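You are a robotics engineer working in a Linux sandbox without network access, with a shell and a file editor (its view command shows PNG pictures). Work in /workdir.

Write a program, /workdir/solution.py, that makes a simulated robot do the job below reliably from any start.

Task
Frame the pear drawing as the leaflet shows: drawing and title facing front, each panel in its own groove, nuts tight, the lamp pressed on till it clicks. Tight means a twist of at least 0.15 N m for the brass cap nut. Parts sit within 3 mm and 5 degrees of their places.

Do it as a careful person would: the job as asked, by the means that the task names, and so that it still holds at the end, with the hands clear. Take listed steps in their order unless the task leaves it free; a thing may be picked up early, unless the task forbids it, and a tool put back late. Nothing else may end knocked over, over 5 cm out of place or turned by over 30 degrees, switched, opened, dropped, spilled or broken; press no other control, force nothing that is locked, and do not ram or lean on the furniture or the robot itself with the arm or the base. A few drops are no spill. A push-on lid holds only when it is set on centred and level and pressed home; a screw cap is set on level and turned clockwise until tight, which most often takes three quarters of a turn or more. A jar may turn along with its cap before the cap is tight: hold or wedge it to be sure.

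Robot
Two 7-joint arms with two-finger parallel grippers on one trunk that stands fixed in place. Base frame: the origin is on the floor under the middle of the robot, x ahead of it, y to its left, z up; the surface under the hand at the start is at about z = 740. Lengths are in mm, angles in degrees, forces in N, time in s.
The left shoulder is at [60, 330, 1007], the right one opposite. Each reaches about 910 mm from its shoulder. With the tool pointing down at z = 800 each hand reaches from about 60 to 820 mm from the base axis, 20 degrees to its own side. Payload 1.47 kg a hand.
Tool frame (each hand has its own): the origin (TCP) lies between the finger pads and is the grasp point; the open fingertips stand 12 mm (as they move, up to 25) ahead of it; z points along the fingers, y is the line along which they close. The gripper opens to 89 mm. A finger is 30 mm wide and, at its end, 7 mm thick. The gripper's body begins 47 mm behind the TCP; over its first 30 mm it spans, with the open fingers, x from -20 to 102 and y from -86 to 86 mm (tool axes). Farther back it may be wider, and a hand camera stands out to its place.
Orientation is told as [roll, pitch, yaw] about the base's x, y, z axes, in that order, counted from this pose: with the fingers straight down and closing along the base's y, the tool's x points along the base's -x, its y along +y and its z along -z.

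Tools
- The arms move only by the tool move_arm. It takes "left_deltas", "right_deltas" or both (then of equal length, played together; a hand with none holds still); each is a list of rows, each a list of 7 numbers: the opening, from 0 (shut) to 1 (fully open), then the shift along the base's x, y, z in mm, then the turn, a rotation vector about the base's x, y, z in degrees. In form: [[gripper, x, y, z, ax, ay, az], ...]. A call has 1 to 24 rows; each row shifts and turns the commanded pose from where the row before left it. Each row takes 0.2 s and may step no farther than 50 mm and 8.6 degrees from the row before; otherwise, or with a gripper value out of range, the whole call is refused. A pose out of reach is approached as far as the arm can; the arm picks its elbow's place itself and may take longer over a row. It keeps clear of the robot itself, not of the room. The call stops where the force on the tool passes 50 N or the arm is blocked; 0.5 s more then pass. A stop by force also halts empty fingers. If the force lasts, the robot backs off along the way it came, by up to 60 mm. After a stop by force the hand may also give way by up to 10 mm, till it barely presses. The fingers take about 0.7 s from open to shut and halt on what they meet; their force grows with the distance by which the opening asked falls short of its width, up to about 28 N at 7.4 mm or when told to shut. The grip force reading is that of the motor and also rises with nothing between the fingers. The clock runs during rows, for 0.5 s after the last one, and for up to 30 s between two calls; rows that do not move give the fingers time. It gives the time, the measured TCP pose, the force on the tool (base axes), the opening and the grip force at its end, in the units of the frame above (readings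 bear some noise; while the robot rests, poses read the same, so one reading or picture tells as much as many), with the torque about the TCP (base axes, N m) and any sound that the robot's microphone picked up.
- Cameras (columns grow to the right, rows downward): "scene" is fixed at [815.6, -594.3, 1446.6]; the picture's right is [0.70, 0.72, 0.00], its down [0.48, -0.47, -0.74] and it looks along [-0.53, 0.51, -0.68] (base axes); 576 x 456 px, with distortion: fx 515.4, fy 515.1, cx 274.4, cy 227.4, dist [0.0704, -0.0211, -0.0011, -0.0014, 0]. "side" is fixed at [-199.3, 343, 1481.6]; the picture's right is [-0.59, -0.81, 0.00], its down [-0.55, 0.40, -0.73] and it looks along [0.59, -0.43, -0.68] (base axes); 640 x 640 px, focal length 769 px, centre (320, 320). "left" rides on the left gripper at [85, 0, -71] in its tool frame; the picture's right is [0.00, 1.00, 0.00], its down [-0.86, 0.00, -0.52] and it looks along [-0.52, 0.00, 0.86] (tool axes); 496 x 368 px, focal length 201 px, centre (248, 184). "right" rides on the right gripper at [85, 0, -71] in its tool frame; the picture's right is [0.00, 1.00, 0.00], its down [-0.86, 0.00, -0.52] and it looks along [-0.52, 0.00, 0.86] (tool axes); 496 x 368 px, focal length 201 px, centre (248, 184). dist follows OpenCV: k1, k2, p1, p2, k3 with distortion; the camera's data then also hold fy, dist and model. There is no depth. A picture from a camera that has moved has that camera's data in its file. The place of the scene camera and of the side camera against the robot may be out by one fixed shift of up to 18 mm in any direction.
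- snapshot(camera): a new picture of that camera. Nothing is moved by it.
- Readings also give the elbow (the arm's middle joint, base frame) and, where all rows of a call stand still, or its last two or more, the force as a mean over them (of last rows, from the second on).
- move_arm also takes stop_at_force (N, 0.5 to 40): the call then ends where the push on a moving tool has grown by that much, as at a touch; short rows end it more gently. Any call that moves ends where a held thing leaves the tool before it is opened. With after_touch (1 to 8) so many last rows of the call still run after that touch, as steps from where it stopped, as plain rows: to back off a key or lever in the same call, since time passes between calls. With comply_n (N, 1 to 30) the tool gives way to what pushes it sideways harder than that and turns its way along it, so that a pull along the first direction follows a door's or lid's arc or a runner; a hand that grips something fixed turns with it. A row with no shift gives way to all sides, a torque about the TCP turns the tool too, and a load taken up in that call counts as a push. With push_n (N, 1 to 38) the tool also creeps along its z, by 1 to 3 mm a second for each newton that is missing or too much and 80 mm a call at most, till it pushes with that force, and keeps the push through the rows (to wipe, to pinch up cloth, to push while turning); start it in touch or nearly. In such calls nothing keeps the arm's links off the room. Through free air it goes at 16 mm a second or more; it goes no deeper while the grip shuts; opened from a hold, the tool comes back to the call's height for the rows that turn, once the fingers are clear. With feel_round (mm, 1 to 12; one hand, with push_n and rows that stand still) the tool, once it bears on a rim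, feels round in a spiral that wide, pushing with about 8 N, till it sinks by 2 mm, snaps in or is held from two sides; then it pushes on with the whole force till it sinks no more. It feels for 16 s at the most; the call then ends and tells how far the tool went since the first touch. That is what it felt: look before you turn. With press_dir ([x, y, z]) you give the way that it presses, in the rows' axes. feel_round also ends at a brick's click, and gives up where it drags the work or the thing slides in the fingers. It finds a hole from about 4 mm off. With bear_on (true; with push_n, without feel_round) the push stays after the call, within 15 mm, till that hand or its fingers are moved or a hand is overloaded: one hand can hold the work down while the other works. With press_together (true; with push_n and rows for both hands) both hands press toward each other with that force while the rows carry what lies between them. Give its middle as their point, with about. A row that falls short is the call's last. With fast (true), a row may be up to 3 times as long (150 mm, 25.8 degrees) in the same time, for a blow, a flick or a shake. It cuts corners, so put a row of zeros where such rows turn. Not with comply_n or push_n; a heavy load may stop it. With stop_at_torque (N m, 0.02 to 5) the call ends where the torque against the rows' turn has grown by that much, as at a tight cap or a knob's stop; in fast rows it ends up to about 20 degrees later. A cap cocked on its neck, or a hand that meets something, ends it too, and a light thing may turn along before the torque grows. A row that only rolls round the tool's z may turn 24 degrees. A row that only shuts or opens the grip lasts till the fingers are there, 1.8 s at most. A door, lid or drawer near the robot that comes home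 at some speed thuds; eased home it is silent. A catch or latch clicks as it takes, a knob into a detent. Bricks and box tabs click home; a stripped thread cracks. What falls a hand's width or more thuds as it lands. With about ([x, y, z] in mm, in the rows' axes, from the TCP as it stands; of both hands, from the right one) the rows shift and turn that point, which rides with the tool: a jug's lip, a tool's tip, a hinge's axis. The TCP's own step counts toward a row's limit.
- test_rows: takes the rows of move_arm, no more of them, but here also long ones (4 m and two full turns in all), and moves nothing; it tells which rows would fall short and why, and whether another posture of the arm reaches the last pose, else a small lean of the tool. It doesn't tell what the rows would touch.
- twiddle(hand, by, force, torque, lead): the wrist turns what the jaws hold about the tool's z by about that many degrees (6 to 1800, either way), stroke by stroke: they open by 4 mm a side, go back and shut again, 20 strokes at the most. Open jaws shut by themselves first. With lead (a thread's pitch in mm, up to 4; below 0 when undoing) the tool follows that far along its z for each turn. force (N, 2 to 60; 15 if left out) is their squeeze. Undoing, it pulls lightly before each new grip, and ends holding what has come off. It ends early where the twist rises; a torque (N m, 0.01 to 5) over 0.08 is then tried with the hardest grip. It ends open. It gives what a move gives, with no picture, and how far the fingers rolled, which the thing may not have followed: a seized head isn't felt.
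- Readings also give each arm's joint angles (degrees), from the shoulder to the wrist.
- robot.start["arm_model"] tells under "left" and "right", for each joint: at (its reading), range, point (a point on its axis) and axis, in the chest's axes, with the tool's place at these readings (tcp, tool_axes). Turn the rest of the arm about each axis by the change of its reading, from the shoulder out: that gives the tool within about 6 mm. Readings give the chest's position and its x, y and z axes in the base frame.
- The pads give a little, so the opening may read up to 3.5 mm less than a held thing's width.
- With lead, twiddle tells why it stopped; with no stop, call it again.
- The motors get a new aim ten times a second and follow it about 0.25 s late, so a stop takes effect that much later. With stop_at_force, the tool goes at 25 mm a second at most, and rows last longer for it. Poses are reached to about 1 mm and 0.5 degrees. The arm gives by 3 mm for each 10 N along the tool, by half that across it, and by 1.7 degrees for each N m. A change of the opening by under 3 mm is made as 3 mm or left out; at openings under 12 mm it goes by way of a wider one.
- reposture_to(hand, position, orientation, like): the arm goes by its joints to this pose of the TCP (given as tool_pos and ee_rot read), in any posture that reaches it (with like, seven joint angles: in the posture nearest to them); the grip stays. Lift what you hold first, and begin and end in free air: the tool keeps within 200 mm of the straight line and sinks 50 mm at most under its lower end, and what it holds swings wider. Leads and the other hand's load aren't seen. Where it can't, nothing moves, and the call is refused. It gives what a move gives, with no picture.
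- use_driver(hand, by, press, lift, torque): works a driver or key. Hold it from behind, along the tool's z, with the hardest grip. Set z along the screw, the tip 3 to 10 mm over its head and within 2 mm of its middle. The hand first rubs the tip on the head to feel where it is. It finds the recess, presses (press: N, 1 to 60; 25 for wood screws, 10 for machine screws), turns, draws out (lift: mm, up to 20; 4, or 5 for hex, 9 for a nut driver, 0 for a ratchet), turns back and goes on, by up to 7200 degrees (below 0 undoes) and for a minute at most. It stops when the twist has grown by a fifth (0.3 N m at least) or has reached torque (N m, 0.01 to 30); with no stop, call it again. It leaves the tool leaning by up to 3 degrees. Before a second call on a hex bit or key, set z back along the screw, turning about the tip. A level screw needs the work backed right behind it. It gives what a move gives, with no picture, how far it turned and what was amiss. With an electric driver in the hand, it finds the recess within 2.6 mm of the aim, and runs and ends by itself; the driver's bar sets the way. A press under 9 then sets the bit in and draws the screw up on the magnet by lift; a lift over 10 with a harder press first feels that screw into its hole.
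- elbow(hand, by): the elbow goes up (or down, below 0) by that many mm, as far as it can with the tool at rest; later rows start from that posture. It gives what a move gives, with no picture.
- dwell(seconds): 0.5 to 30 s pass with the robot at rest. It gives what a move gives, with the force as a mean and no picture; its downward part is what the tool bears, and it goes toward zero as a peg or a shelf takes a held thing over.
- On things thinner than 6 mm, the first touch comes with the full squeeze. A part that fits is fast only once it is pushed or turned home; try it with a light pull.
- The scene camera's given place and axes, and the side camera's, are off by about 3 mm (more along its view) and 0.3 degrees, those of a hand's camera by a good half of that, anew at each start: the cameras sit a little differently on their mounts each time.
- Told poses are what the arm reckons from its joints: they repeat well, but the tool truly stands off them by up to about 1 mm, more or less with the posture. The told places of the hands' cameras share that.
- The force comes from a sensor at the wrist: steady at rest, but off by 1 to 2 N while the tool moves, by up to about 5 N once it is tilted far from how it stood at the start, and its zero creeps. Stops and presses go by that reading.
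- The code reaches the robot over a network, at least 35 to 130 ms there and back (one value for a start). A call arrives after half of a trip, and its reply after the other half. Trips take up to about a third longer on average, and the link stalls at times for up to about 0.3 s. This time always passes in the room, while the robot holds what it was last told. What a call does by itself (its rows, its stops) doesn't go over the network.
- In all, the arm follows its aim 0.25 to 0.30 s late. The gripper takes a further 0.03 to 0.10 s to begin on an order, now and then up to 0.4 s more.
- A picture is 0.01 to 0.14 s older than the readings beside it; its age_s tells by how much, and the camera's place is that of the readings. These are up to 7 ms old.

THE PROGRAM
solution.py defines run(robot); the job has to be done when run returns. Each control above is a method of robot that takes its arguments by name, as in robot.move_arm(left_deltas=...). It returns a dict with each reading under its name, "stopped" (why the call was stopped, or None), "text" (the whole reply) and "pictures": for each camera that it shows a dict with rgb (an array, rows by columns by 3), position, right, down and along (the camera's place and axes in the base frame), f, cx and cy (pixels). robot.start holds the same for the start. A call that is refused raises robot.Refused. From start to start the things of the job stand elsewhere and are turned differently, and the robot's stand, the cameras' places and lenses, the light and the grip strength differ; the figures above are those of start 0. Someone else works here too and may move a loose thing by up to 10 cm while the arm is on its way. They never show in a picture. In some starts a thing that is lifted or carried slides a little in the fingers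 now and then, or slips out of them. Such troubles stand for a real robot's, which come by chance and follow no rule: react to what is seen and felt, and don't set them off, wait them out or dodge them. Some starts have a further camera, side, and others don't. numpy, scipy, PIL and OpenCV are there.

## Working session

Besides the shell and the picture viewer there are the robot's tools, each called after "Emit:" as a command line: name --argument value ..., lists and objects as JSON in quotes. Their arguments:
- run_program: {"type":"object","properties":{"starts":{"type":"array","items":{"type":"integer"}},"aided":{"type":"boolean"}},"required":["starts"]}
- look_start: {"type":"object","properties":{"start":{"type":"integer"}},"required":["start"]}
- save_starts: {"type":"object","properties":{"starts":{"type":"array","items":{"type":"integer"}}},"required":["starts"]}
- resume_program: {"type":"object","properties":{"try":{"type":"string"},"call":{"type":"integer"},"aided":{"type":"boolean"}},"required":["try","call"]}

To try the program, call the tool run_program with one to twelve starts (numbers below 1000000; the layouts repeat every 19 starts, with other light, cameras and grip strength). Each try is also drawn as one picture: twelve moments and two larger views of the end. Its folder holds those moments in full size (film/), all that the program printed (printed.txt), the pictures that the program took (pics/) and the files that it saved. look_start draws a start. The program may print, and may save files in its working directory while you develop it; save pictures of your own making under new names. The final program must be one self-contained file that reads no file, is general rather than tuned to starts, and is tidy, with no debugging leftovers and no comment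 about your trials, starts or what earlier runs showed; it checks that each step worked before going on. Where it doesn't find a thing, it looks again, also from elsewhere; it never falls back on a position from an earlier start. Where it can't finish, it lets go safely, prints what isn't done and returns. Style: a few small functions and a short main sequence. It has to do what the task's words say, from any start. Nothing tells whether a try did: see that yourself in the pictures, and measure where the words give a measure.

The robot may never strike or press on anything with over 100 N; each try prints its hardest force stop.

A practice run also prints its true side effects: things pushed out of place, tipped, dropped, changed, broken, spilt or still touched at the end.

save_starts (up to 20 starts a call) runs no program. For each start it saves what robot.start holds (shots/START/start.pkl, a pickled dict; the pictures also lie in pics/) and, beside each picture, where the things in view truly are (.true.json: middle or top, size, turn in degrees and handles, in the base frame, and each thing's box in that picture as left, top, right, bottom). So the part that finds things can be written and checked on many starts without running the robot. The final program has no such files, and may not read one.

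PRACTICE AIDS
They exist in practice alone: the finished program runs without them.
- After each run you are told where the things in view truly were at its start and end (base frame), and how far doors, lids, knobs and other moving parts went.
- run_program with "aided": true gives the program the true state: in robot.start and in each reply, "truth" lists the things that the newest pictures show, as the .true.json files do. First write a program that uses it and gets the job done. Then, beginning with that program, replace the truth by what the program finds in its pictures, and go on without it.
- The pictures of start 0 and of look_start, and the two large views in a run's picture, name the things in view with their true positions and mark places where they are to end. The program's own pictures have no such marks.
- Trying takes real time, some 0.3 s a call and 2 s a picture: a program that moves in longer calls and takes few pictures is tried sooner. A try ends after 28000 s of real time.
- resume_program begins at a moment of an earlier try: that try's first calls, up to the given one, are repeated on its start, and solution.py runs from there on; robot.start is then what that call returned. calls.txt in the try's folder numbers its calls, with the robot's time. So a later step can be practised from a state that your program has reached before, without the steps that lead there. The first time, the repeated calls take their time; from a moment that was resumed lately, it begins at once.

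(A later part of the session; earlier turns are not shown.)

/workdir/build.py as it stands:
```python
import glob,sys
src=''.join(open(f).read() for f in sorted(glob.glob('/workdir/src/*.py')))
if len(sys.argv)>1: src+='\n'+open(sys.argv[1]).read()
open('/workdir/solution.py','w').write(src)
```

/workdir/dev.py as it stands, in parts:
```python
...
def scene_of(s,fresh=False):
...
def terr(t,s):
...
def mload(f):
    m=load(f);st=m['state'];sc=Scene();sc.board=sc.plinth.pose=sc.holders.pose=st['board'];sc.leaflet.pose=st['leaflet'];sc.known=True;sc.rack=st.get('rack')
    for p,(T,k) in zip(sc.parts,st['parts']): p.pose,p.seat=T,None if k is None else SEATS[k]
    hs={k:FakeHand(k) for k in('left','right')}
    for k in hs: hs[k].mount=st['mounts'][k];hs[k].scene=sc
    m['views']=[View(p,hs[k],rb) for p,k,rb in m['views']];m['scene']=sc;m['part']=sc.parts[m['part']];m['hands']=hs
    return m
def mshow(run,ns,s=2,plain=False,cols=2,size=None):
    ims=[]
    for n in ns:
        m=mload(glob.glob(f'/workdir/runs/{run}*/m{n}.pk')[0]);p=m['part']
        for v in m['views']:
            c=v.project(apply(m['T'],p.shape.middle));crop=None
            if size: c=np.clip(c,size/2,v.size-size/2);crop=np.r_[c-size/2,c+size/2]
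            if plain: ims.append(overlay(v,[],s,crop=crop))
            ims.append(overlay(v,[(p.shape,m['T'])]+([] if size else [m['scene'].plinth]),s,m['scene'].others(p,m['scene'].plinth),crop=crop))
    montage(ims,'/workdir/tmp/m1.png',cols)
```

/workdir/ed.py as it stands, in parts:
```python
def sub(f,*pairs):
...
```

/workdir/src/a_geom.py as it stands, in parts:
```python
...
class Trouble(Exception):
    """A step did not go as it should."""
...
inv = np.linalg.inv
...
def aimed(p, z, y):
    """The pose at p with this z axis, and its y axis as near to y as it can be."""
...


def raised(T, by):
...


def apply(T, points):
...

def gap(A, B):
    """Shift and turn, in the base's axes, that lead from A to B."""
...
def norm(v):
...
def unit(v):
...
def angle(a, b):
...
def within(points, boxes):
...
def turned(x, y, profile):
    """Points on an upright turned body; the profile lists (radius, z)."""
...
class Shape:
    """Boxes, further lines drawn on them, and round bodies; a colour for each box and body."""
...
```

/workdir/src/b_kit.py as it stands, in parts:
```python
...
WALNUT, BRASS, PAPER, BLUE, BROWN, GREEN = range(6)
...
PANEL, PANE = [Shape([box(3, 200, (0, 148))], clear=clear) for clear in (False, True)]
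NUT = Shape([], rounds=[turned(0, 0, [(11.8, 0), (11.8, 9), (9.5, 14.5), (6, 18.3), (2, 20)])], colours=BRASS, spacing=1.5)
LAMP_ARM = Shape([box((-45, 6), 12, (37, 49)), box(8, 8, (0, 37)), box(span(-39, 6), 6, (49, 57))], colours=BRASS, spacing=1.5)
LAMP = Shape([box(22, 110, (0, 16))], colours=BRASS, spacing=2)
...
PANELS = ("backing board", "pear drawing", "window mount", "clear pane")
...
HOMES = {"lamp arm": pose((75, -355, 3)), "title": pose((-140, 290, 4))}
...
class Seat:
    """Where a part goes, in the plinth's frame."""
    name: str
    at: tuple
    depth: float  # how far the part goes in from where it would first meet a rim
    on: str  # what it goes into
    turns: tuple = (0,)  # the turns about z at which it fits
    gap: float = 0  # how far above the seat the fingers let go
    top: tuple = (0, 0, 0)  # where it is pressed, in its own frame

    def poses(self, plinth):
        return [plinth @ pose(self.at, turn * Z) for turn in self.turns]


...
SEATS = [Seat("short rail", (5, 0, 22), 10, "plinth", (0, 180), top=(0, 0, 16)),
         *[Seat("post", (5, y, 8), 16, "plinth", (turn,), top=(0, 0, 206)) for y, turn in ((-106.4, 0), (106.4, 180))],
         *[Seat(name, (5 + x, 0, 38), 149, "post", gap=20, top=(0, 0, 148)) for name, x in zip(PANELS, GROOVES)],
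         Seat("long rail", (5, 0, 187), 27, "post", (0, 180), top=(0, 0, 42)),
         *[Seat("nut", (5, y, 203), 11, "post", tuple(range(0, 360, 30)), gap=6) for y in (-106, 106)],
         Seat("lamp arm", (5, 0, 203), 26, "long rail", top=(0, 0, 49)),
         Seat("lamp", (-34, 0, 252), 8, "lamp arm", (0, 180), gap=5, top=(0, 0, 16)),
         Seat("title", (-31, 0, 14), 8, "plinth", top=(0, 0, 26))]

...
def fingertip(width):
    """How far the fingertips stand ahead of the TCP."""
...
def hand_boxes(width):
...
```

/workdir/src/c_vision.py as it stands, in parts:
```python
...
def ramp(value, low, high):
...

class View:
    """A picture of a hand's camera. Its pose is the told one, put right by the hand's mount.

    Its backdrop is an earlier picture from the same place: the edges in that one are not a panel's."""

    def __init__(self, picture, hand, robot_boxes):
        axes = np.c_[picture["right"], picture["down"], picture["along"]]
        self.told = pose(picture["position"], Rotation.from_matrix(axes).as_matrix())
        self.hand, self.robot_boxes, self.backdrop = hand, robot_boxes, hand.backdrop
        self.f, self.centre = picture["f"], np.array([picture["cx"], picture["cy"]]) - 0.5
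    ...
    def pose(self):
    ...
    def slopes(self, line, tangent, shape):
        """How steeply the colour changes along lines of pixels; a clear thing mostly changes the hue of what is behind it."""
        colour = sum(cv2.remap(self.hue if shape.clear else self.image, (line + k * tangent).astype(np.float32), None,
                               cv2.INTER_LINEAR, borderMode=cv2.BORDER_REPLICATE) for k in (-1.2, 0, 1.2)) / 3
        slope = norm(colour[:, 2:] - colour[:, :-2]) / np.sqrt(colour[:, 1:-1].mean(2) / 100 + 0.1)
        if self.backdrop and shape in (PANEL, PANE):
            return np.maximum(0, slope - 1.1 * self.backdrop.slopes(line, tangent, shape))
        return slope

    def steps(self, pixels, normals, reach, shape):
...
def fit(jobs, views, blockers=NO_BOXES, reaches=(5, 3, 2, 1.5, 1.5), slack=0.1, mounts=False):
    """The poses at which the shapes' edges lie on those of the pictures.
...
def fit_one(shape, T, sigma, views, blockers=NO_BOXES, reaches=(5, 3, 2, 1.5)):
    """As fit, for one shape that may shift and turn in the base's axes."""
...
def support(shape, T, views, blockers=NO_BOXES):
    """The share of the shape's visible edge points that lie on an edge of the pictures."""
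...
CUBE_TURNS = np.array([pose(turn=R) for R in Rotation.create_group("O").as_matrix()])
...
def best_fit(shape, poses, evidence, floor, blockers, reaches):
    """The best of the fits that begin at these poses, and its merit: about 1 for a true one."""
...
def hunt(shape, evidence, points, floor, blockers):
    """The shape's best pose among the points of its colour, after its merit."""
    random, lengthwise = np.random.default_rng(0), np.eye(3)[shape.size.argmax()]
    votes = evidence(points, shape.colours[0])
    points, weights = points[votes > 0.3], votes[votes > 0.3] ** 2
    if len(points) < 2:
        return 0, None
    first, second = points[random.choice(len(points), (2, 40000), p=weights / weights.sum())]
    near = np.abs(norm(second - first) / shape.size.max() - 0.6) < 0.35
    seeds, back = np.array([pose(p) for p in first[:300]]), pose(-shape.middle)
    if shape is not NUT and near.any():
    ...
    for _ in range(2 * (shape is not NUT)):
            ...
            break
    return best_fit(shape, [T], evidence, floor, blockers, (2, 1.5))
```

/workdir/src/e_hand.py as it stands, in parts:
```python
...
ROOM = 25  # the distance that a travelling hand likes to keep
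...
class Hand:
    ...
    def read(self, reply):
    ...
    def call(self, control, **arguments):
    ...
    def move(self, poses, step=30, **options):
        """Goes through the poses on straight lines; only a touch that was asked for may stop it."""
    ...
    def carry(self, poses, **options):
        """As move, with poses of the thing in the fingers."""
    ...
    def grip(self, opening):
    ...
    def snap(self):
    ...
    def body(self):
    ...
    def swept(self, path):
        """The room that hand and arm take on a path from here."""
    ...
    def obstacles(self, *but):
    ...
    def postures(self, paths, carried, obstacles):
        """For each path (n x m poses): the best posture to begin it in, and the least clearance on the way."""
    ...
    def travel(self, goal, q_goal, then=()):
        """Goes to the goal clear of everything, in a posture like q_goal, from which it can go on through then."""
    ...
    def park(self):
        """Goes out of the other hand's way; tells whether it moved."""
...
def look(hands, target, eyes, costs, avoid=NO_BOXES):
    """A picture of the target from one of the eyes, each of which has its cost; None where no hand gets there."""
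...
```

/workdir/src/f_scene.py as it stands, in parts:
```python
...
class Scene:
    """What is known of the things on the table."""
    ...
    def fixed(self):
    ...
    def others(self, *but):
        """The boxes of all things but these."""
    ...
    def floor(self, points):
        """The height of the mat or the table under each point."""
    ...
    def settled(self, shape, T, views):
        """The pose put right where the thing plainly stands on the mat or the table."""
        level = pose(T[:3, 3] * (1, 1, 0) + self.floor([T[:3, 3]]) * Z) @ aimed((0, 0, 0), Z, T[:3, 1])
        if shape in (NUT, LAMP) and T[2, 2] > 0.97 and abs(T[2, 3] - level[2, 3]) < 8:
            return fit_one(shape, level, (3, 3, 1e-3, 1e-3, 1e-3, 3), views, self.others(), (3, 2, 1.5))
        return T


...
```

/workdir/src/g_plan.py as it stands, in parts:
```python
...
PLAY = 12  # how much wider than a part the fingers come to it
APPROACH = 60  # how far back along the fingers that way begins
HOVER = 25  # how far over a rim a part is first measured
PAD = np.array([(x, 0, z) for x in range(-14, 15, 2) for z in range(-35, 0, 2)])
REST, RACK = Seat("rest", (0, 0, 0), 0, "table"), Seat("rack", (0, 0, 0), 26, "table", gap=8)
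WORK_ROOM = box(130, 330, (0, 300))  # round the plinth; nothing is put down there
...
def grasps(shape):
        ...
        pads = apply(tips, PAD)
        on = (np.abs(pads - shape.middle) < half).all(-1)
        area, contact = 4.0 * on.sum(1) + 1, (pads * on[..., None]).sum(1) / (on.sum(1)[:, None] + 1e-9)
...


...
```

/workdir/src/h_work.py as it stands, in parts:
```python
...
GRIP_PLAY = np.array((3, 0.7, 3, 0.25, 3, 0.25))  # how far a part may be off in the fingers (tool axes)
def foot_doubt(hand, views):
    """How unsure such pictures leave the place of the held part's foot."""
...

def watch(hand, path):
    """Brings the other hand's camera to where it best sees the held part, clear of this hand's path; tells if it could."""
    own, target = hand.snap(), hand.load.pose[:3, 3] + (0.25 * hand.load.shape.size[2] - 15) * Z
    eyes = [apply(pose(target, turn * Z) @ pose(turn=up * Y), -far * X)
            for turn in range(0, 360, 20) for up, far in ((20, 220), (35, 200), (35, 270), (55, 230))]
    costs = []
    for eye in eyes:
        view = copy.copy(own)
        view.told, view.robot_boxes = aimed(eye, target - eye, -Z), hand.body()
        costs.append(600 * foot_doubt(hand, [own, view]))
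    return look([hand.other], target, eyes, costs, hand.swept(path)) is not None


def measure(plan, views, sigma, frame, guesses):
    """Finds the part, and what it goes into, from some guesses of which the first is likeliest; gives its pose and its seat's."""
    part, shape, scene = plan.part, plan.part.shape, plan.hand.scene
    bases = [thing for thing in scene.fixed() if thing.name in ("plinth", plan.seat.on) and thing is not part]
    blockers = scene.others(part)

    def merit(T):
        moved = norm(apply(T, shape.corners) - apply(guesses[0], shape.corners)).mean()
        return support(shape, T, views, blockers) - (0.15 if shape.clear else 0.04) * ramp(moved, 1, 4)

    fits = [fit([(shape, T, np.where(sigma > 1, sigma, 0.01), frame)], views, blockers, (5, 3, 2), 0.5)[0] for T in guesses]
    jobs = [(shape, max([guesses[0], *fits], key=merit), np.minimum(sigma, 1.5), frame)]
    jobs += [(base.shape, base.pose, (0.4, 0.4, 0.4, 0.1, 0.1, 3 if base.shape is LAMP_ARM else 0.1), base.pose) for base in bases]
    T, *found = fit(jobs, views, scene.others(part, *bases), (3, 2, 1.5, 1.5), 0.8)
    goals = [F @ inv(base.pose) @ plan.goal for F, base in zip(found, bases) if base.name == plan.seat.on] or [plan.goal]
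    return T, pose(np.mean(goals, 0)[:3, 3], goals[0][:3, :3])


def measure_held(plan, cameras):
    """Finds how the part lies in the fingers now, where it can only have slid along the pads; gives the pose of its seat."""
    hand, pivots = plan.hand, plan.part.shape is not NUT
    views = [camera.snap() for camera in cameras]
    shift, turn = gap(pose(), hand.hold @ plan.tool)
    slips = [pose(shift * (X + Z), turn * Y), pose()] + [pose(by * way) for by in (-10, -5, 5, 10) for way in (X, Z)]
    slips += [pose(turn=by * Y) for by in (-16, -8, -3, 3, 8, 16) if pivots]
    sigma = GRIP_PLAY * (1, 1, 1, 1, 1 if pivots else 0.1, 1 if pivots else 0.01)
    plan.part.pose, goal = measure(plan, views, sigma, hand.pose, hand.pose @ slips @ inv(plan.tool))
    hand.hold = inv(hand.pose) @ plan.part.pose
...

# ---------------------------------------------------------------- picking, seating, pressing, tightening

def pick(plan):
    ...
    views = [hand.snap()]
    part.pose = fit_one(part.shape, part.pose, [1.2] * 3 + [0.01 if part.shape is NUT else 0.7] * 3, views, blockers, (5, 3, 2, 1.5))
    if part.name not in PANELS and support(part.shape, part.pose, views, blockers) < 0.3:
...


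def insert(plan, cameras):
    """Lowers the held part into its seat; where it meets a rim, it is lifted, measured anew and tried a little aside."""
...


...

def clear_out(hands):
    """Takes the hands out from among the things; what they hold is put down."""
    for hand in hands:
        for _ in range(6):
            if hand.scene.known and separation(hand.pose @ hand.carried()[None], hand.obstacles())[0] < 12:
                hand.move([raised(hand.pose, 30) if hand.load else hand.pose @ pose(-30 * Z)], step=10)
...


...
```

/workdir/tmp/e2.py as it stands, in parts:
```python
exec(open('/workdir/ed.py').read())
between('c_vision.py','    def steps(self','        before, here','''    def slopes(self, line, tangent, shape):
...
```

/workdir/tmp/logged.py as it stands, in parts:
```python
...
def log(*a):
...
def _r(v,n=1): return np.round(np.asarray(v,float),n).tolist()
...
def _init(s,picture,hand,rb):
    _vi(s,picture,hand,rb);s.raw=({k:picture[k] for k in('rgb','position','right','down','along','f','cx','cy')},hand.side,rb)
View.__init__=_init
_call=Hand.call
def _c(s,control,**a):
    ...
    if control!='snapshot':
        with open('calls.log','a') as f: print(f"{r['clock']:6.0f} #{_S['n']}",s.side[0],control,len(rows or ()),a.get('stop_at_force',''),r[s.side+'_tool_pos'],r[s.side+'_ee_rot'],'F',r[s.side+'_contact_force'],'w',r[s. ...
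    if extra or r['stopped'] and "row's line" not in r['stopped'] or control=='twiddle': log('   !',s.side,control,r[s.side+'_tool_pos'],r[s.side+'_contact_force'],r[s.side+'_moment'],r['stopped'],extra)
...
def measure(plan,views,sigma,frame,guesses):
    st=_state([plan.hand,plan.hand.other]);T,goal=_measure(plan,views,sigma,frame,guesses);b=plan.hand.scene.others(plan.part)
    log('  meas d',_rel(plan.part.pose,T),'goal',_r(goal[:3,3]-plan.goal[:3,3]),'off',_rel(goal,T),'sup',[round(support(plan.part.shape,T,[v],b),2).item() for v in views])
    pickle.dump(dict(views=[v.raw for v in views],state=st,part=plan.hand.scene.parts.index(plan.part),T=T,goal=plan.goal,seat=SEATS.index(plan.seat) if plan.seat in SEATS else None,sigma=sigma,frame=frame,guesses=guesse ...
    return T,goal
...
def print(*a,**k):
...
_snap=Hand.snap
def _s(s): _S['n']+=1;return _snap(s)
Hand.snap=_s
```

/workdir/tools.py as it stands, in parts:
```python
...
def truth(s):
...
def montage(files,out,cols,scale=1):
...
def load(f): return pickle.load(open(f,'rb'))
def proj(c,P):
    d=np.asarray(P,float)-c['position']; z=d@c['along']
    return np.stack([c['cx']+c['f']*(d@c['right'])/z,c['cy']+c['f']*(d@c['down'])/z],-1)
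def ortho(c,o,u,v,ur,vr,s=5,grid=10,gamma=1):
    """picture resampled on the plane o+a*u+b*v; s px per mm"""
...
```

```bash
cd /workdir && cp -r src tmp/src_ctx5 && cat > /tmp/e.py <<'E'
exec(open('/workdir/ed.py').read())
sub('src/b_kit.py','''NUT = Shape([], rounds=[turned(0, 0, [(11.8, 0), (11.8, 9), (9.5, 14.5), (6, 18.3), (2, 20)])], colours=BRASS, spacing=1.5)''',
'''DOME = [(11.8, 12), (8, 17), (3, 19.8)]
NUT = Shape([], rounds=[turned(0, 0, [(10, 0), (11.8, 11)] + DOME), turned(0, 0, DOME)], colours=BRASS, spacing=1.5)''')
sub('src/b_kit.py','''    top: tuple = (0, 0, 0)  # where it is pressed, in its own frame
''','''    top: tuple = (0, 0, 0)  # where it is pressed, in its own frame
    push: float = 10  # how hard it may meet a rim without turning in the fingers (N)
''')
sub('src/b_kit.py','"post", gap=20, top=(0, 0, 148))','"post", gap=20, top=(0, 0, 148), push=5)')
sub('src/b_kit.py','30)), gap=6) for y','30)), gap=6, push=4) for y')
sub('src/b_kit.py','8, "plinth", top=(0, 0, 26))]','8, "plinth", top=(0, 0, 26), push=4)]')
sub('src/c_vision.py','''        colour = sum(cv2.remap(self.hue if shape.clear else self.image, (line + k * tangent).astype(np.float32), None,
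                               cv2.INTER_LINEAR, borderMode=cv2.BORDER_REPLICATE) for k in (-1.2, 0, 1.2)) / 3
        slope = norm(colour[:, 2:] - colour[:, :-2]) / np.sqrt(colour[:, 1:-1].mean(2) / 100 + 0.1)
        if self.backdrop and shape in (PANEL, PANE):
            return np.maximum(0, slope - 1.1 * self.backdrop.slopes(line, tangent, shape))
        return slope
''','''        if self.backdrop and shape in (PANEL, PANE):
            return np.maximum(0, slopes(self.image, line, tangent) - 1.1 * slopes(self.backdrop.image, line, tangent))
        return slopes(self.hue if shape.clear else self.image, line, tangent)
''')
sub('src/c_vision.py','''        """How steeply the colour changes along lines of pixels; a clear thing mostly changes the hue of what is behind it."""''',
'''        """The slopes that may be this shape's; a clear thing mostly changes the hue of what is behind it."""''')
sub('src/c_vision.py','''class View:
''','''def slopes(image, line, tangent):
    """How steeply the colour changes along lines of pixels."""
    colour = sum(cv2.remap(image, (line + k * tangent).astype(np.float32), None, cv2.INTER_LINEAR,
                           borderMode=cv2.BORDER_REPLICATE) for k in (-1.2, 0, 1.2)) / 3
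    return norm(colour[:, 2:] - colour[:, :-2]) / np.sqrt(colour[:, 1:-1].mean(2) / 100 + 0.1)


class View:
''')
sub('src/f_scene.py','''        """The pose put right where the thing plainly stands on the mat or the table."""
        level = pose(T[:3, 3] * (1, 1, 0) + self.floor([T[:3, 3]]) * Z) @ aimed((0, 0, 0), Z, T[:3, 1])
        if shape in (NUT, LAMP) and T[2, 2] > 0.97 and abs(T[2, 3] - level[2, 3]) < 8:
            return fit_one(shape, level, (3, 3, 1e-3, 1e-3, 1e-3, 3), views, self.others(), (3, 2, 1.5))
        return T
''','''        """The pose put right, where the thing lies flat on the mat or the table."""
        side = CUBE_TURNS[(T @ CUBE_TURNS)[:, 2, 2].argmax()]
        middle, blockers = apply(T, shape.middle), self.others()
        flat = aimed(middle, Z, (T @ side)[:3, 1]) @ inv(side) @ pose(-shape.middle)
        drop = apply(flat, shape.corners)[:, 2].min() - self.floor([middle])[0]
        flat = fit_one(shape, raised(flat, -drop), (3, 3, 1e-3, 1e-3, 1e-3, 3), views, blockers, (3, 2, 1.5))
        return flat if abs(drop) < 8 and support(shape, flat, views, blockers) > support(shape, T, views, blockers) - 0.06 else T
''')
sub('src/g_plan.py','HOVER = 25  # how far over a rim a part is first measured','HOVER = 40  # how far over a rim a part is brought')
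sub('src/g_plan.py','Seat("rest", (0, 0, 0), 0, "table")','Seat("rest", (0, 0, 0), 0, "table", gap=1)')
sub('src/g_plan.py','on = (np.abs(pads - shape.middle) < half).all(-1)','on = (np.abs(pads - shape.middle) < half - 1.5 * (half > 5)).all(-1)')

s=open('src/h_work.py').read()
a=s.index('def watch(');b=s.index('# ---------------------------------------------------------------- picking')
s=s[:a]+'''def watch(hand, path):
    """Brings the other hand's camera to where it best sees the held part, clear of this hand's path; gives its picture."""
    own, target = hand.snap(), hand.load.pose[:3, 3] + (0.25 * hand.load.shape.size[2] - 30) * Z
    eyes = [apply(pose(target, turn * Z) @ pose(turn=up * Y), -far * X)
            for turn in range(0, 360, 20) for up, far in ((20, 220), (35, 200), (35, 270), (55, 230))]
    costs = []
    for eye in eyes:
        view = copy.copy(own)
        view.told, view.robot_boxes = aimed(eye, target - eye, -Z), hand.body()
        costs.append(600 * foot_doubt(hand, [own, view]))
    return look([hand.other], target, eyes, costs, hand.swept(path))


def measure(plan, views, sigma, frame, guesses):
    """Finds the part, and what it goes into, from some guesses of which the first is likeliest; gives its pose and its seat's."""
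    part, shape, scene = plan.part, plan.part.shape, plan.hand.scene
    bases = [thing for thing in scene.fixed() if thing.name in ("plinth", plan.seat.on) and thing is not part]
    blockers = scene.others(part)

    def merit(T):
        moved = norm(apply(T, shape.corners) - apply(guesses[0], shape.corners)).mean()
        return support(shape, T, views, blockers) - 0.08 * ramp(moved, 1, 5)

    fits = [fit([(shape, T, np.where(sigma > 1, sigma, 0.01), frame)], views, blockers, (5, 3, 2), 0.5)[0] for T in guesses]
    jobs = [(shape, max([guesses[0], *fits], key=merit), np.minimum(sigma, 1.5), frame)]
    jobs += [(base.shape, base.pose, (0.4, 0.4, 0.4, 0.1, 0.1, 3 if base.shape is LAMP_ARM else 0.1), base.pose) for base in bases]
    T, *found = fit(jobs, views, scene.others(part, *bases), (3, 2, 1.5, 1.5), 0.8)
    goals = [F @ inv(base.pose) @ plan.goal for F, base in zip(found, bases) if base.name == plan.seat.on] or [plan.goal]
    return T, pose(np.mean(goals, 0)[:3, 3], goals[0][:3, :3])


def measure_held(plan, cameras):
    """Finds how the part lies in the fingers now, where it can only have slid along the pads; gives the pose of its seat.

    A nut hardly shows between the fingers, and is taken to lie as it was gripped."""
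    hand, views = plan.hand, [camera.snap() for camera in cameras]
    shift, turn = gap(pose(), hand.hold @ plan.tool)
    slips = [pose()] + [pose(by * way) for by in (-10, -5, 5, 10) for way in (X, Z)]
    slips += [pose(turn=by * Y) for by in (-16, -10, -6, -3, 3, 6, 10, 16)]
    slips, sigma = [pose(shift * (X + Z), turn * Y) @ slip for slip in slips] + [pose()], GRIP_PLAY
    if plan.part.shape is NUT:
        slips, sigma = [pose()], GRIP_PLAY / 1000
    plan.part.pose, goal = measure(plan, views, sigma, hand.pose, hand.pose @ slips @ inv(plan.tool))
    hand.hold = inv(hand.pose) @ plan.part.pose
    return goal


def measure_free(plan, cameras):
    """Finds the part after the fingers have let it go; gives the pose of its seat."""
    views, guesses = [camera.snap() for camera in cameras], [raised(plan.goal, height) for height in (0, 3, 6, 10, 15, 20)]
    plan.part.pose, goal = measure(plan, views, np.array((1, 1, 2, 1, 1, 1)), plan.goal, guesses)
    return goal


def standing(part, goal):
    """How high the part stands over its seat, and how far it is astray otherwise."""
    ends = part.shape.middle + np.diag(part.shape.size)[part.shape.size.argmax()] * [[-0.5], [0.5]]
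    off = apply(part.pose, ends) - apply(goal, ends)
    return off[:, 2].mean(), norm(off - off[:, 2].mean() * Z).max()


'''+s[b:]
s=s.replace('''[1.2] * 3 + [0.01 if part.shape is NUT else 0.7] * 3, views, blockers, (5, 3, 2, 1.5))''','''[1.2, 1.2, 0.5] + [0.01 if part.shape is NUT else 0.7] * 3, views, blockers)''')
a=s.index('def insert(');b=s.index('def clear_out(')
s=s[:a]+'''def line_up(plan, cameras):
    """Holds the part square and close over its rim; gives the pose of its seat."""
    for _ in range(4):
        goal = measure_held(plan, cameras)
        over = raised(goal, plan.seat.depth + 6)
        shift, turn = gap(plan.part.pose, over)
        if norm(shift) < 3.5 and norm(turn) < 0.7:
            break
        plan.hand.carry([over], step=5, stop_at_force=8)
    return goal


def dip(plan, aim, height):
    """Shifts the held part over the aim and lowers it slowly to that height, or till it meets something."""
    hand, foot = plan.hand, plan.part.pose[:3, 3]
    heights = np.linspace(plan.seat.depth + 3, height, 12)
    hand.move([pose(aim + h * Z - foot) @ hand.pose for h in heights], step=4, stop_at_force=plan.seat.push)


def insert(plan, cameras):
    """Brings the held part down into its seat; where it meets a rim, it is lifted, lined up anew and tried a little aside."""
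    hand, part, seat = plan.hand, plan.part, plan.seat
    entry = max(seat.depth - 10, seat.gap - 3)
    hand.carry([raised(plan.goal, seat.depth + HOVER / 2)], step=5, stop_at_force=8)
    for attempt in range(16):
        aside = pose(turn=137.5 * attempt * Z)[:3, 0] * 0.6 * np.sqrt(max(0, attempt - 1))
        dip(plan, line_up(plan, cameras)[:3, 3] + aside, entry)
        goal = measure_held(plan, cameras)
        height, astray = standing(part, goal)
        if seat is REST or height < (max(entry, seat.gap) + seat.depth) / 2 and astray < 3.5:
            if entry > seat.gap - 3:
                hand.move([pose(aside / 2) @ raised(goal, seat.gap - 3) @ inv(hand.hold)], step=4, stop_at_force=10)
            return goal
        lowest = apply(part.pose, part.shape.corners)[:, 2].min()
        hand.move([raised(hand.pose, goal[2, 3] + seat.depth + 6 - lowest)], step=10)
    raise Trouble(f"the {part.name} doesn't go into its seat")


def press(hands, plan, goal, height):
    """Presses the part home from that height with shut fingertips, no harder than it needs."""
    part, top = plan.part, apply(goal, plan.seat.top)
    tools = np.array([pose(top, turn * Z) @ pose(turn=(0, 180 + lean, 0)) @ pose((-15 * np.sign(lean), 0, -fingertip(0)))
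                      for turn in range(0, 360, 30) for lean in (0, -15, 15, -30, 30, -45, 45)])
    options = []
    for hand in hands:
        q, free = hand.postures(np.stack([raised(tools, height + 15), raised(tools, 8)], 1), hand_boxes(0), hand.obstacles(part))
        cost = norm(q - hand.q) + 10 * angle(tools[:, :3, 2], -Z) + 5 * (ROOM - free)
        options += [(cost[k], hand, tools[k], q[k]) for k in np.flatnonzero(free > 5)]
    if not options:
        raise Trouble(f"no hand can press the {part.name}")
    _, hand, tool, q = min(options, key=lambda option: option[0])
    hand.grip(0)
    hand.travel(raised(tool, height + 15), q, [tool])
    for force in (6, 14, 22, 30, 38):
        touched = hand.move([raised(tool, -4 - force / 3)], step=2, stop_at_force=force)["stopped"]
        height = hand.pose[2, 3] - tool[2, 3]
        home = touched and (hand.scene.clicked if part.shape is LAMP else height < 1.5)
        hand.move([raised(tool, max(0, height) + (40 if home or force == 38 else 4))])
        if home:
            return
    raise Trouble(f"the {part.name} doesn't go home")


def tighten(hand):
    """Screws the nut in the fingers down till it is tight."""
    hand.other.park()
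    hand.load, rolled = None, 0
    for _ in range(5):
        reply = hand.call("twiddle", hand=hand.side, by=1800, torque=0.25, lead=1)
        rolled += reply["fingers rolled"]
        if reply["stopped"]:
            break
    return "torque" in str(reply["stopped"]) and rolled > 1400


def place(hands, plan):
    """Brings the held part to its seat or rest, lets go, and sees to it that it is home."""
    hand, part, seat = plan.hand, plan.part, plan.seat
    over, down = [raised(plan.goal, height) @ inv(hand.hold) for height in (seat.depth + HOVER, seat.gap)]
    away = down @ pose(-APPROACH * Z)
    hand.travel(pose(15 * (part.name in PANELS) * hand.arm.outward * Y) @ over, plan.postures[-1], [down, away])
    hand.other.backdrop = watch(hand, [over, (over + down) / 2, down, away])
    cameras, hand.scene.clicked = hands if hand.other.backdrop else [hand], False
    goal = insert(plan, cameras)
    height = standing(part, goal)[0]
    tight = part.shape is NUT and seat in SEATS and tighten(hand)
    hand.load = None
    hand.grip(plan.width + PLAY)
    hand.move([hand.pose @ pose(-APPROACH * Z)], step=12)
    if seat not in SEATS:
        measure_free(plan, cameras)
        return
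    if part.shape is NUT:
        if not tight:
            raise Trouble("the nut doesn't get tight")
    elif seat.gap or height > 1.5 or max(standing(part, measure_free(plan, cameras))) > 1.8:
        press(hands, plan, goal, max(height, standing(part, goal)[0]))
    part.pose, part.seat = plan.goal, seat


'''+s[b:]
s=s.replace('    for _ in range(6):\n        try:','    for _ in range(10):\n        try:')
open('src/h_work.py','w').write(s)

# dev logging
sub('tmp/logged.py',"hand.side,rb)\n","hand.side,rb);s.truth=_S.get('truth')\n")
sub('tmp/logged.py',"""'F',r[s.side+'_contact_force'],""","""'F',r[s.side+'_contact_force'],'M',r[s.side+'_moment'],""")
sub('tmp/logged.py',"pickle.dump(dict(views=[v.raw for v in views],state=st,","pickle.dump(dict(views=[v.raw for v in views],backs=[v.backdrop and v.backdrop.raw for v in views],truth=[v.truth for v in views],state=st,")
sub('tmp/logged.py',"""for v in views])
    pickle""","""for v in views],_tr(plan.part,T,views))
    pickle""")
sub('tmp/logged.py',"""def _s(s): _S['n']+=1;return _snap(s)
""","""def _s(s):
    _S['n']+=1;real=s.robot
    class R:
        def snapshot(_,**k):
            r=real.snapshot(**k);_S['truth']=r.get('truth');return r
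    s.robot=R()
    try: return _snap(s)
    finally: s.robot=real
def _tr(part,T,views):
    ts=[t for v in views for t in (v.truth or ()) if isinstance(t,dict) and part.name.split()[0] in t['name'] and 'centre' in t]
    if not ts: return ''
    c=apply(T,(part.shape.corners.min(0)+part.shape.corners.max(0))/2);t=min(ts,key=lambda t:norm(c-t['centre']))
    return f"err {_r(c-t['centre'])} tilt {t.get('tilt')}"
_press=press
def press(hands,plan,goal,height):
    log('  press',plan.part.name,_r(height),'top',_r(apply(goal,plan.seat.top)));_press(hands,plan,goal,height)
_dip=dip
def dip(plan,aim,height):
    _dip(plan,aim,height);h=plan.hand
    log('  dip aim',_r(aim-plan.goal[:3,3]),'foot',_r(plan.part.pose[:3,3]-plan.goal[:3,3]),'F',_r(h.force))
""")
sub('dev.py',"""    m['views']=[View(p,hs[k],rb) for p,k,rb in m['views']];""","""    m['views']=[View(p,hs[k],rb) for p,k,rb in m['views']]
    for v,b in zip(m['views'],m.get('backs',())): v.backdrop=b and View(b[0],hs[b[1]],b[2])
    """)
E
python /tmp/e.py && python build.py tmp/logged.py && python -c "import solution" && cat tmp/p1.py && cat both.sh && cat tmp/t5.py | head -30
```

```text
Traceback (most recent call last):
  File "/tmp/e.py", line 2, in <module>
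    sub('src/b_kit.py','''NUT = Shape([], rounds=[turned(0, 0, [(11.8, 0), (11.8, 9), (9.5, 14.5), (6, 18.3), (2, 20)])], colours=BRASS, spacing=1.5)''',
    ~~~^^^^^^^^^^^^^^^^^^^^^^^^^^^^^^^^^^^^^^^^^^^^^^^^^^^^^^^^^^^^^^^^^^^^^^^^^^^^^^^^^^^^^^^^^^^^^^^^^^^^^^^^^^^^^^^^^^^^^^^^^^^^^^^^^^^^^^^^^^^^^^^^^^
  File "<string>", line 2, in sub
FileNotFoundError: [Errno 2] No such file or directory: '/workdir/src/src/b_kit.py'
```

```bash
cd /workdir && cat ed.py && sed -i "s#sub('src/#sub('#; s#sub('tmp/#sub('../tmp/#; s#sub('dev.py#sub('../dev.py#" /tmp/e.py && python /tmp/e.py && python build.py tmp/logged.py && python -c "import solution" && cat tmp/p1.py && cat both.sh
```

```text
def sub(f,*pairs):
    s=open('/workdir/src/'+f).read()
    for a,b in zip(pairs[::2],pairs[1::2]):
        assert a in s,(f,a)
        s=s.replace(a,b)
    open('/workdir/src/'+f,'w').write(s)
def between(f,a,b,new):
    s=open('/workdir/src/'+f).read();i=s.index(a);j=s.index(b,i+1) if b else len(s)
    open('/workdir/src/'+f,'w').write(s[:i]+new+s[j:])
exec(open('/workdir/dev.py').read())
class FakeRobot:
    def __init__(s,st): s.start=st
def setup(s):
    sc=scene_of(s);r=FakeRobot(start_of(s));hs=[Hand(r,k,sc) for k in('left','right')];hs[0].other,hs[1].other=hs[1],hs[0]
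    return sc,hs
def show(p):
    if p is None: return 'NONE'
    a,b=p.part.pose@p.tool,p.goal@p.tool
    return f"{p.hand.side[0]} c{p.cost:.0f} w{p.width:.0f} lean {angle(a[:3,2],-Z):.0f}/{angle(b[:3,2],-Z):.0f} tip{apply(p.tool,(0,0,fingertip(p.width))).round()} seat{p.seat.at[1]}"
if __name__=='__main__':
  for s in map(int,sys.argv[1:]):
    sc,hs=setup(s);print('==',s,sc.board[:2,3].round());n=0
    while sc.empty() and n<20:
        n+=1;t=time.time();name=sc.empty()[0].name
        try: p=next_plan(hs,name)
        except Trouble as e:
            print('  ',e);part=[q for q in sc.parts if q.name==name and not q.seat][0];seat=sc.empty()[0]
            part.pose,part.seat=seat.poses(sc.board)[0],seat;continue
        if len(sys.argv)<4 or p.cost>30 or p.seat is REST: print(f'  {p.part.name:10}',show(p),f'{time.time()-t:.0f}s','REST '+str((apply(p.goal,p.part.shape.middle)-sc.board[:3,3]).round()) if p.seat is REST else '')
        p.part.pose,p.part.seat=p.goal,None if p.seat is REST else p.seat
export OMP_NUM_THREADS=1 OPENBLAS_NUM_THREADS=1
python $1 0 1 2 3 4 5 6 7 8 > tmp/o1 2>&1 & python $1 9 10 11 12 14 15 16 17 18 > tmp/o2 2>&1; wait; cat tmp/o1 tmp/o2
```

```bash
cd /workdir && cat > tmp/p6.py <<'E'
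exec(open('/workdir/tmp/p1.py').read().split("if __name__")[0])
for s in map(int,sys.argv[1:]):
    old=scene_of(s);new=scene_of(s,True)
    print(s,[(p.name[:5],terr(p,s),None if p.pose is None else round(float(angle((p.pose@CUBE_TURNS[(p.pose@CUBE_TURNS)[:,2,2].argmax()])[:3,2],Z)))) for p in new.parts[:9] if p.name not in HOMES])
E
time bash both.sh tmp/p6.py | sed "s/'//g"
```

```text
0 [(short, 3.8, 8), (post, 0.7, 0), (post, 2.7, 3), (long , 1.0, 0), (nut, 0.6, 0), (nut, 1.1, 0), (lamp, 1.7, 13)]
1 [(short, 2.8, 14), (post, 2.4, 30), (post, 0.7, 0), (long , 1.2, 0), (nut, 1.1, 0), (nut, 1.8, 0), (lamp, 1.6, 4)]
2 [(short, 2.7, 7), (post, 2.3, 0), (post, 2.1, 3), (long , 1.0, 0), (nut, 2.0, 0), (nut, 2.1, 0), (lamp, 3.1, 4)]
3 [(short, 1.2, 0), (post, 0.5, 6), (post, 0.9, 1), (long , 0.8, 0), (nut, 169.0, 0), (nut, 1.5, 0), (lamp, 0.6, 0)]
4 [(short, 1.4, 8), (post, 1.0, 0), (post, 1.5, 0), (long , 0.1, 0), (nut, 2.6, 0), (nut, 1.1, 0), (lamp, 1.0, 0)]
5 [(short, 1.2, 0), (post, 3.0, 45), (post, 2.4, 40), (long , 0.8, 0), (nut, 1.2, 0), (nut, 2.0, 0), (lamp, 3.4, 22)]
6 [(short, 0.9, 0), (post, 1.4, 0), (post, 1.1, 0), (long , 1.4, 0), (nut, 1.2, 0), (nut, 1.3, 0), (lamp, 1.2, 0)]
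7 [(short, 0.9, 0), (post, 2.1, 2), (post, 1.2, 0), (long , 1.7, 0), (nut, None, None), (nut, 1.3, 0), (lamp, 2.2, 0)]
8 [(short, 1.1, 0), (post, 0.9, 0), (post, 1.0, 0), (long , 1.2, 0), (nut, 2.2, 0), (nut, 2.4, 0), (lamp, 2.4, 16)]
9 [(short, 0.7, 0), (post, 1.1, 51), (post, 0.5, 44), (long , 0.6, 0), (nut, 0.6, 0), (nut, 0.6, 0), (lamp, 1.3, 0)]
10 [(short, 1.9, 7), (post, 0.9, 0), (post, 0.8, 0), (long , 0.6, 0), (nut, 1.6, 0), (nut, 0.9, 0), (lamp, 1.0, 0)]
11 [(short, 0.6, 0), (post, 0.7, 0), (post, 0.9, 5), (long , 0.6, 0), (nut, 0.8, 0), (nut, 1.4, 0), (lamp, 0.5, 0)]
12 [(short, 1.0, 0), (post, 0.2, 0), (post, 0.5, 0), (long , 0.6, 0), (nut, 0.9, 0), (nut, 0.8, 0), (lamp, 2.2, 8)]
14 [(short, 0.8, 0), (post, 0.7, 1), (post, 0.5, 0), (long , 0.4, 0), (nut, 0.9, 0), (nut, 1.3, 0), (lamp, 0.5, 0)]
15 [(short, 0.8, 0), (post, 0.9, 4), (post, 1.3, 0), (long , 0.6, 0), (nut, 0.1, 0), (nut, 0.3, 0), (lamp, 0.4, 0)]
16 [(short, 1.4, 0), (post, 0.1, 0), (post, 0.9, 0), (long , 1.1, 0), (nut, 0.7, 0), (nut, 0.9, 0), (lamp, 0.7, 0)]
17 [(short, 1.2, 7), (post, 0.8, 0), (post, 0.8, 0), (long , 0.6, 0), (nut, 0.9, 0), (nut, 0.6, 0), (lamp, 0.6, 0)]
18 [(short, 0.9, 0), (post, 1.2, 0), (post, 0.9, 0), (long , 0.6, 0), (nut, 1.2, 0), (nut, 1.7, 0), (lamp, 1.7, 0)]
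real	3m53.044s
user	7m31.889s
sys	0m5.396s
```

```bash
cd /workdir && python -c "
from tools import *
for s in range(19):
    print(s,[(t['name'].split()[-1][:4],t['tilt'],t['foot_top_z'][0]) for t in truth(s) if any(k in t['name'] for k in('short','post','picture lamp'))])
" | sed "s/'//g; s/\.0//g"; python - <<'E'
exec(open('/workdir/dev.py').read())
sc=scene_of(3);print([ (p.name,p.middle.round()) for p in sc.parts[:9]]);print([(t['name'],t['centre']) for t in truth(3)])
E
```

```text
0 [(rail, 17, 740), (post, 90, 746), (post, 90, 740), (lamp, 0, 746)]
1 [(rail, 16, 740), (post, 92, 742), (post, 90, 746), (lamp, 0, 746)]
2 [(rail, 9, 740), (post, 86, 761), (post, 90, 746), (lamp, 0, 746)]
3 [(rail, 0, 746), (post, 92, 739), (post, 89, 765), (lamp, 0, 746)]
4 [(rail, 11, 740), (post, 90, 746), (post, 0, 746), (lamp, 0, 746)]
5 [(rail, 0, 746), (post, 45, 735), (post, 40, 734), (lamp, 0, 746)]
6 [(rail, 0, 746), (post, 0, 746), (post, 90, 746), (lamp, 0, 746)]
7 [(rail, 0, 746), (post, 90, 746), (post, 92, 761), (lamp, 0, 746)]
8 [(rail, 0, 746), (post, 90, 746), (post, 0, 746), (lamp, 0, 746)]
9 [(rail, 0, 746), (post, 51, 733), (post, 46, 736), (lamp, 0, 746)]
10 [(rail, 14, 740), (post, 0, 750), (post, 90, 746), (lamp, 0, 746)]
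11 [(rail, 0, 746), (post, 91, 739), (post, 90, 746), (lamp, 0, 746)]
12 [(rail, 0, 746), (post, 0, 746), (post, 90, 746), (lamp, 0, 746)]
13 [(rail, 0, 746), (post, 0, 746), (post, 90, 746), (lamp, 0, 746)]
14 [(rail, 0, 746), (post, 90, 768), (post, 0, 746), (lamp, 0, 746)]
15 [(rail, 0, 746), (post, 91, 739), (post, 91, 740), (lamp, 0, 746)]
16 [(rail, 0, 746), (post, 0, 750), (post, 90, 746), (lamp, 0, 746)]
17 [(rail, 9, 740), (post, 90, 746), (post, 0, 746), (lamp, 0, 746)]
18 [(rail, 0, 746), (post, 0, 746), (post, 90, 746), (lamp, 0, 746)]
[('short rail', array([303., 139., 754.])), ('post', array([574.,  34., 756.])), ('post', array([ 415., -101.,  778.])), ('long rail', array([ 306., -120.,  754.])), ('nut', array([ 519., -254.,  756.])), ('nut', array([ 424., -113.,  756.])), ('lamp arm', array([ 505., -250.,  792.])), ('lamp', array([ 369., -230.,  754.])), ('title', array([309., 395., 763.]))]
[('short bottom rail', [304.0, 138.0, 754.0]), ('grooved post', [576.0, 40.0, 756.0]), ('grooved post', [415.0, -94.0, 778.0]), ('clear pane', [473.0, 390.0, 824.0]), ('window mount', [387.0, 390.0, 824.0]), ('pear drawing', [428.0, 390.0, 824.0]), ('backing board', [518.0, 390.0, 824.0]), ('long top rail', [307.0, -120.0, 767.0]), ('lamp arm', [505.0, -250.0, 778.0]), ('title plate', [310.0, 395.0, 763.0]), ('brass cap nut', [425.0, -114.0, 756.0]), ('picture lamp', [370.0, -230.0, 754.0]), ('frame plinth', [450.0, 105.0, 762.0]), ('green parts board', [415.0, 105.0, 758.0]), ('framing leaflet', [738.0, 69.0, 873.0])]
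```

```bash
cd /workdir && cat > tmp/n2.py <<'E'
exec(open('/workdir/dev.py').read())
from tools import ortho
ims=[]
for f in sorted(glob.glob('/workdir/runs/018_start16/[bcd]?.pkl')):
    c=load(f)
    for P in ((366,-45,1005),) if f[-6]=='d' else ((405,-45,990),) if f[-6]=='c' else ((322,-363,754),):
        P=np.array(P,float);d=P-c['position'];q=(c['cx']+c['f']*(d@c['right'])/(d@c['along']),c['cy']+c['f']*(d@c['down'])/(d@c['along']))
        if d@c['along']>0 and 20<q[0]<c['rgb'].shape[1]-20 and 20<q[1]<c['rgb'].shape[0]-20:
            print(f[-6:],np.round(norm(d)/c['f'],2),np.round(np.degrees(np.arcsin(-d[2]/norm(d)))))
            u=unit(np.cross(d,Z));w=unit(np.cross(d,u))
            im=ortho({k:np.array(c[k]) for k in('position','right','down','along','f','cx','cy','rgb')},P,u,w,(-65,65),(-50,50),3.5,20);cv2.putText(im,f[-6:-4],(300,340),0,.6,(0,0,255),2);ims.append(im)
montage(ims[-8:],'/workdir/tmp/m1.png',4)
E
python tmp/n2.py
```

```text
b0.pkl 1.48 36.0
b1.pkl 1.35 28.0
b2.pkl 2.6 46.0
b3.pkl 2.77 50.0
b4.pkl 2.91 45.0
c2.pkl 0.84 56.0
c3.pkl 0.77 52.0
c4.pkl 1.01 62.0
```

View /workdir/tmp/m1.png

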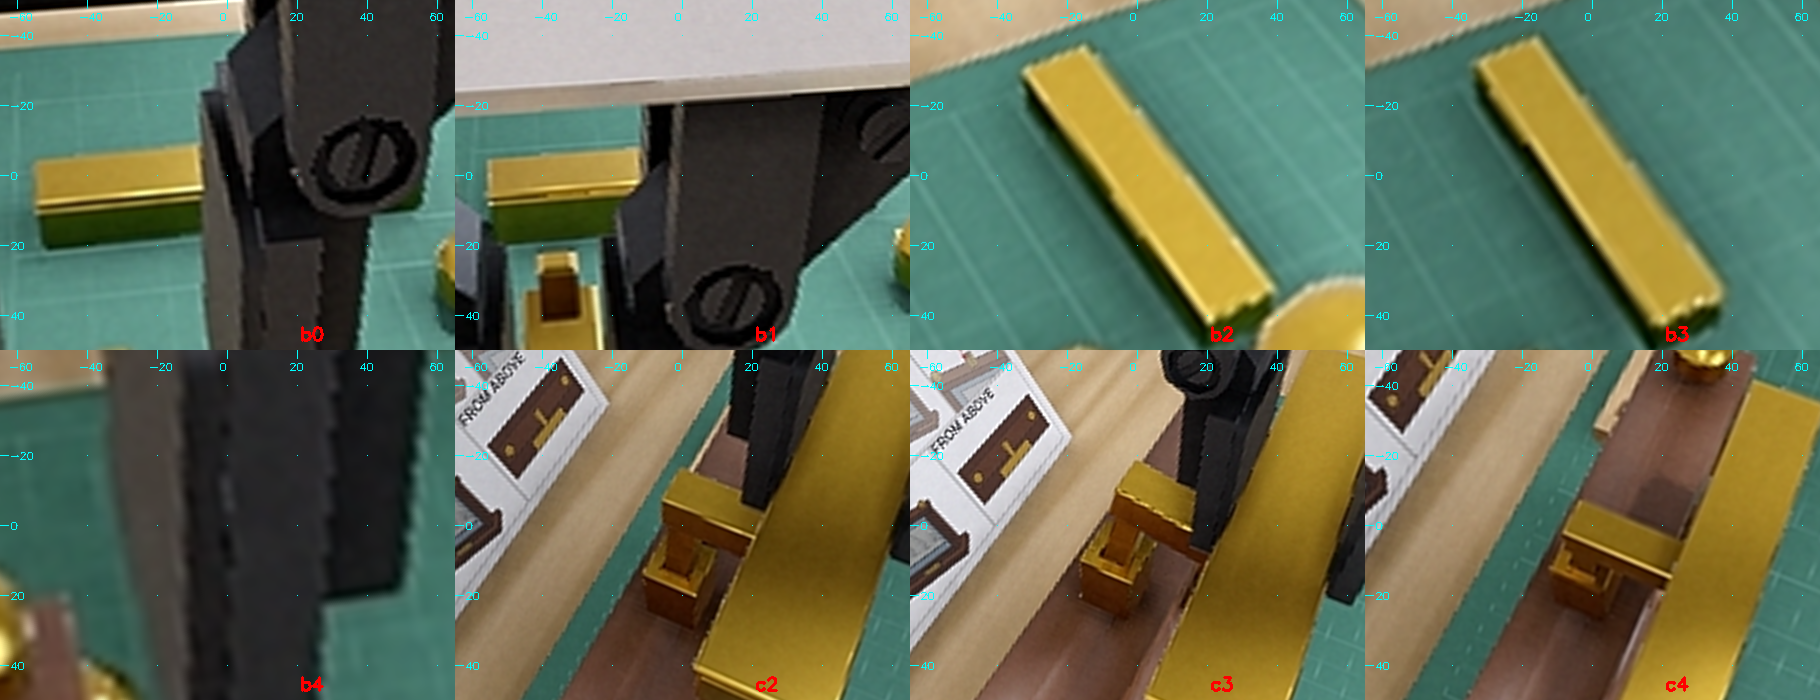

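```bash
cd /workdir && cat > /tmp/e.py <<'E'
exec(open('/workdir/ed.py').read())
sub('f_scene.py','''        drop = apply(flat, shape.corners)[:, 2].min() - self.floor([middle])[0]
        flat = fit_one(shape, raised(flat, -drop), (3, 3, 1e-3, 1e-3, 1e-3, 3), views, blockers, (3, 2, 1.5))
        return flat if abs(drop) < 8 and support(shape, flat, views, blockers) > support(shape, T, views, blockers) - 0.06 else T
''','''        corners = apply(flat, shape.corners)
        drops = corners[:, 2].min() - self.floor(corners)
        if np.ptp(drops) or abs(drops[0]) > 8:
            return T
        flat = fit_one(shape, raised(flat, -drops[0]), (3, 3, 1e-3, 1e-3, 1e-3, 3), views, blockers, (3, 2, 1.5))
        return flat if support(shape, flat, views, blockers) > 0.75 * support(shape, T, views, blockers) else T
''')
sub('c_vision.py','''    votes = evidence(points, shape.colours[0])
''','''    votes = evidence(points, shape.colours[0]) * ~within(points, blockers)
''','''    return best_fit(shape, [T], evidence, floor, blockers, (2, 1.5))
''','''    merit, T = best_fit(shape, [T], evidence, floor, blockers, (2, 1.5))
    return merit * ~within(apply(T, [shape.middle]), blockers)[0], T
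''')
E
python /tmp/e.py; cat > tmp/p6.py <<'E'
exec(open('/workdir/tmp/p1.py').read().split("if __name__")[0])
_st=Scene.settled;_su=support;L=[]
def st(self,shape,T,views):
    global support
    def su(*a): r=_su(*a);L.append(round(float(r),2));return r
    support=su;r=_st(self,shape,T,views);support=_su;return r
Scene.settled=st
for s in map(int,sys.argv[1:]):
    L.clear();new=scene_of(s,True)
    print(s,[(p.name[:2],terr(p,s),None if p.pose is None else round(float(angle((p.pose@CUBE_TURNS[(p.pose@CUBE_TURNS)[:,2,2].argmax()])[:3,2],Z)))) for p in new.parts[:9] if p.name not in HOMES],np.round(np.array(L[::2])/L[1::2],2).min())
E
time bash both.sh tmp/p6.py | sed "s/'//g"
```

```text
0 [(sh, 3.8, 8), (po, 0.7, 0), (po, 2.7, 3), (lo, 1.0, 0), (nu, 0.7, 0), (nu, 1.1, 0), (la, 1.8, 0)] 0.8
1 [(sh, 2.8, 14), (po, 2.3, 31), (po, 0.9, 0), (lo, 1.2, 0), (nu, 1.1, 0), (nu, 1.8, 0), (la, 0.3, 0)] 0.92
2 [(sh, 2.7, 7), (po, 2.2, 3), (po, 2.1, 3), (lo, 1.0, 0), (nu, 2.0, 0), (nu, 2.1, 0), (la, 3.1, 0)] 0.83
3 [(sh, 1.2, 0), (po, 0.5, 6), (po, 1.0, 1), (lo, 0.8, 0), (nu, None, None), (nu, 1.5, 0), (la, 0.6, 0)] 0.96
4 [(sh, 1.4, 8), (po, 0.9, 1), (po, 1.5, 0), (lo, 0.1, 0), (nu, 2.6, 0), (nu, 1.1, 0), (la, 1.0, 0)] 0.92
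5 [(sh, 1.1, 0), (po, 2.4, 40), (po, 3.0, 45), (lo, 0.8, 0), (nu, 1.2, 0), (nu, 2.0, 0), (la, 1.8, 0)] 0.82
6 [(sh, 0.9, 0), (po, 1.4, 1), (po, 1.4, 0), (lo, 1.1, 2), (nu, 1.2, 0), (nu, 1.3, 0), (la, 1.2, 0)] 0.59
7 [(sh, 0.7, 3), (po, 2.1, 2), (po, 1.5, 2), (lo, 1.7, 0), (nu, None, None), (nu, 1.3, 0), (la, 2.2, 0)] 0.95
8 [(sh, 1.0, 0), (po, 0.9, 2), (po, 1.0, 0), (lo, 1.0, 2), (nu, 2.3, 0), (nu, 2.4, 0), (la, 2.3, 0)] 0.91
9 [(sh, 0.9, 2), (po, 0.5, 44), (po, 1.1, 51), (lo, 0.6, 1), (nu, 0.6, 0), (nu, 0.6, 0), (la, 1.3, 0)] 0.9
10 [(sh, 1.9, 7), (po, 4.1, 0), (po, 0.9, 1), (lo, 0.6, 0), (nu, 1.6, 0), (nu, 0.9, 0), (la, 1.0, 0)] 0.88
11 [(sh, 0.6, 0), (po, 0.7, 0), (po, 0.9, 5), (lo, 0.5, 3), (nu, 0.8, 0), (nu, 1.4, 0), (la, 0.5, 0)] 0.97
12 [(sh, 1.0, 0), (po, 0.2, 0), (po, 0.5, 0), (lo, 0.6, 0), (nu, 0.9, 0), (nu, 0.8, 0), (la, 0.3, 0)] 0.83
14 [(sh, 1.0, 2), (po, 0.7, 1), (po, 0.5, 0), (lo, 0.4, 0), (nu, 0.9, 0), (nu, 1.3, 0), (la, 0.5, 0)] 0.96
15 [(sh, 0.8, 0), (po, 0.9, 4), (po, 0.9, 1), (lo, 0.8, 2), (nu, 0.1, 0), (nu, 0.3, 0), (la, 0.4, 0)] 0.94
16 [(sh, 1.4, 3), (po, 4.1, 0), (po, 0.2, 1), (lo, 1.0, 1), (nu, 0.6, 0), (nu, 0.9, 0), (la, 0.7, 0)] 0.91
17 [(sh, 1.2, 7), (po, 1.1, 2), (po, 0.8, 0), (lo, 0.5, 2), (nu, 0.8, 0), (nu, 0.6, 0), (la, 0.6, 0)] 0.95
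18 [(sh, 1.0, 0), (po, 1.2, 1), (po, 0.9, 0), (lo, 0.6, 0), (nu, 1.2, 0), (nu, 1.7, 0), (la, 1.7, 0)] 0.97
real	3m49.963s
user	7m26.918s
sys	0m5.008s
```

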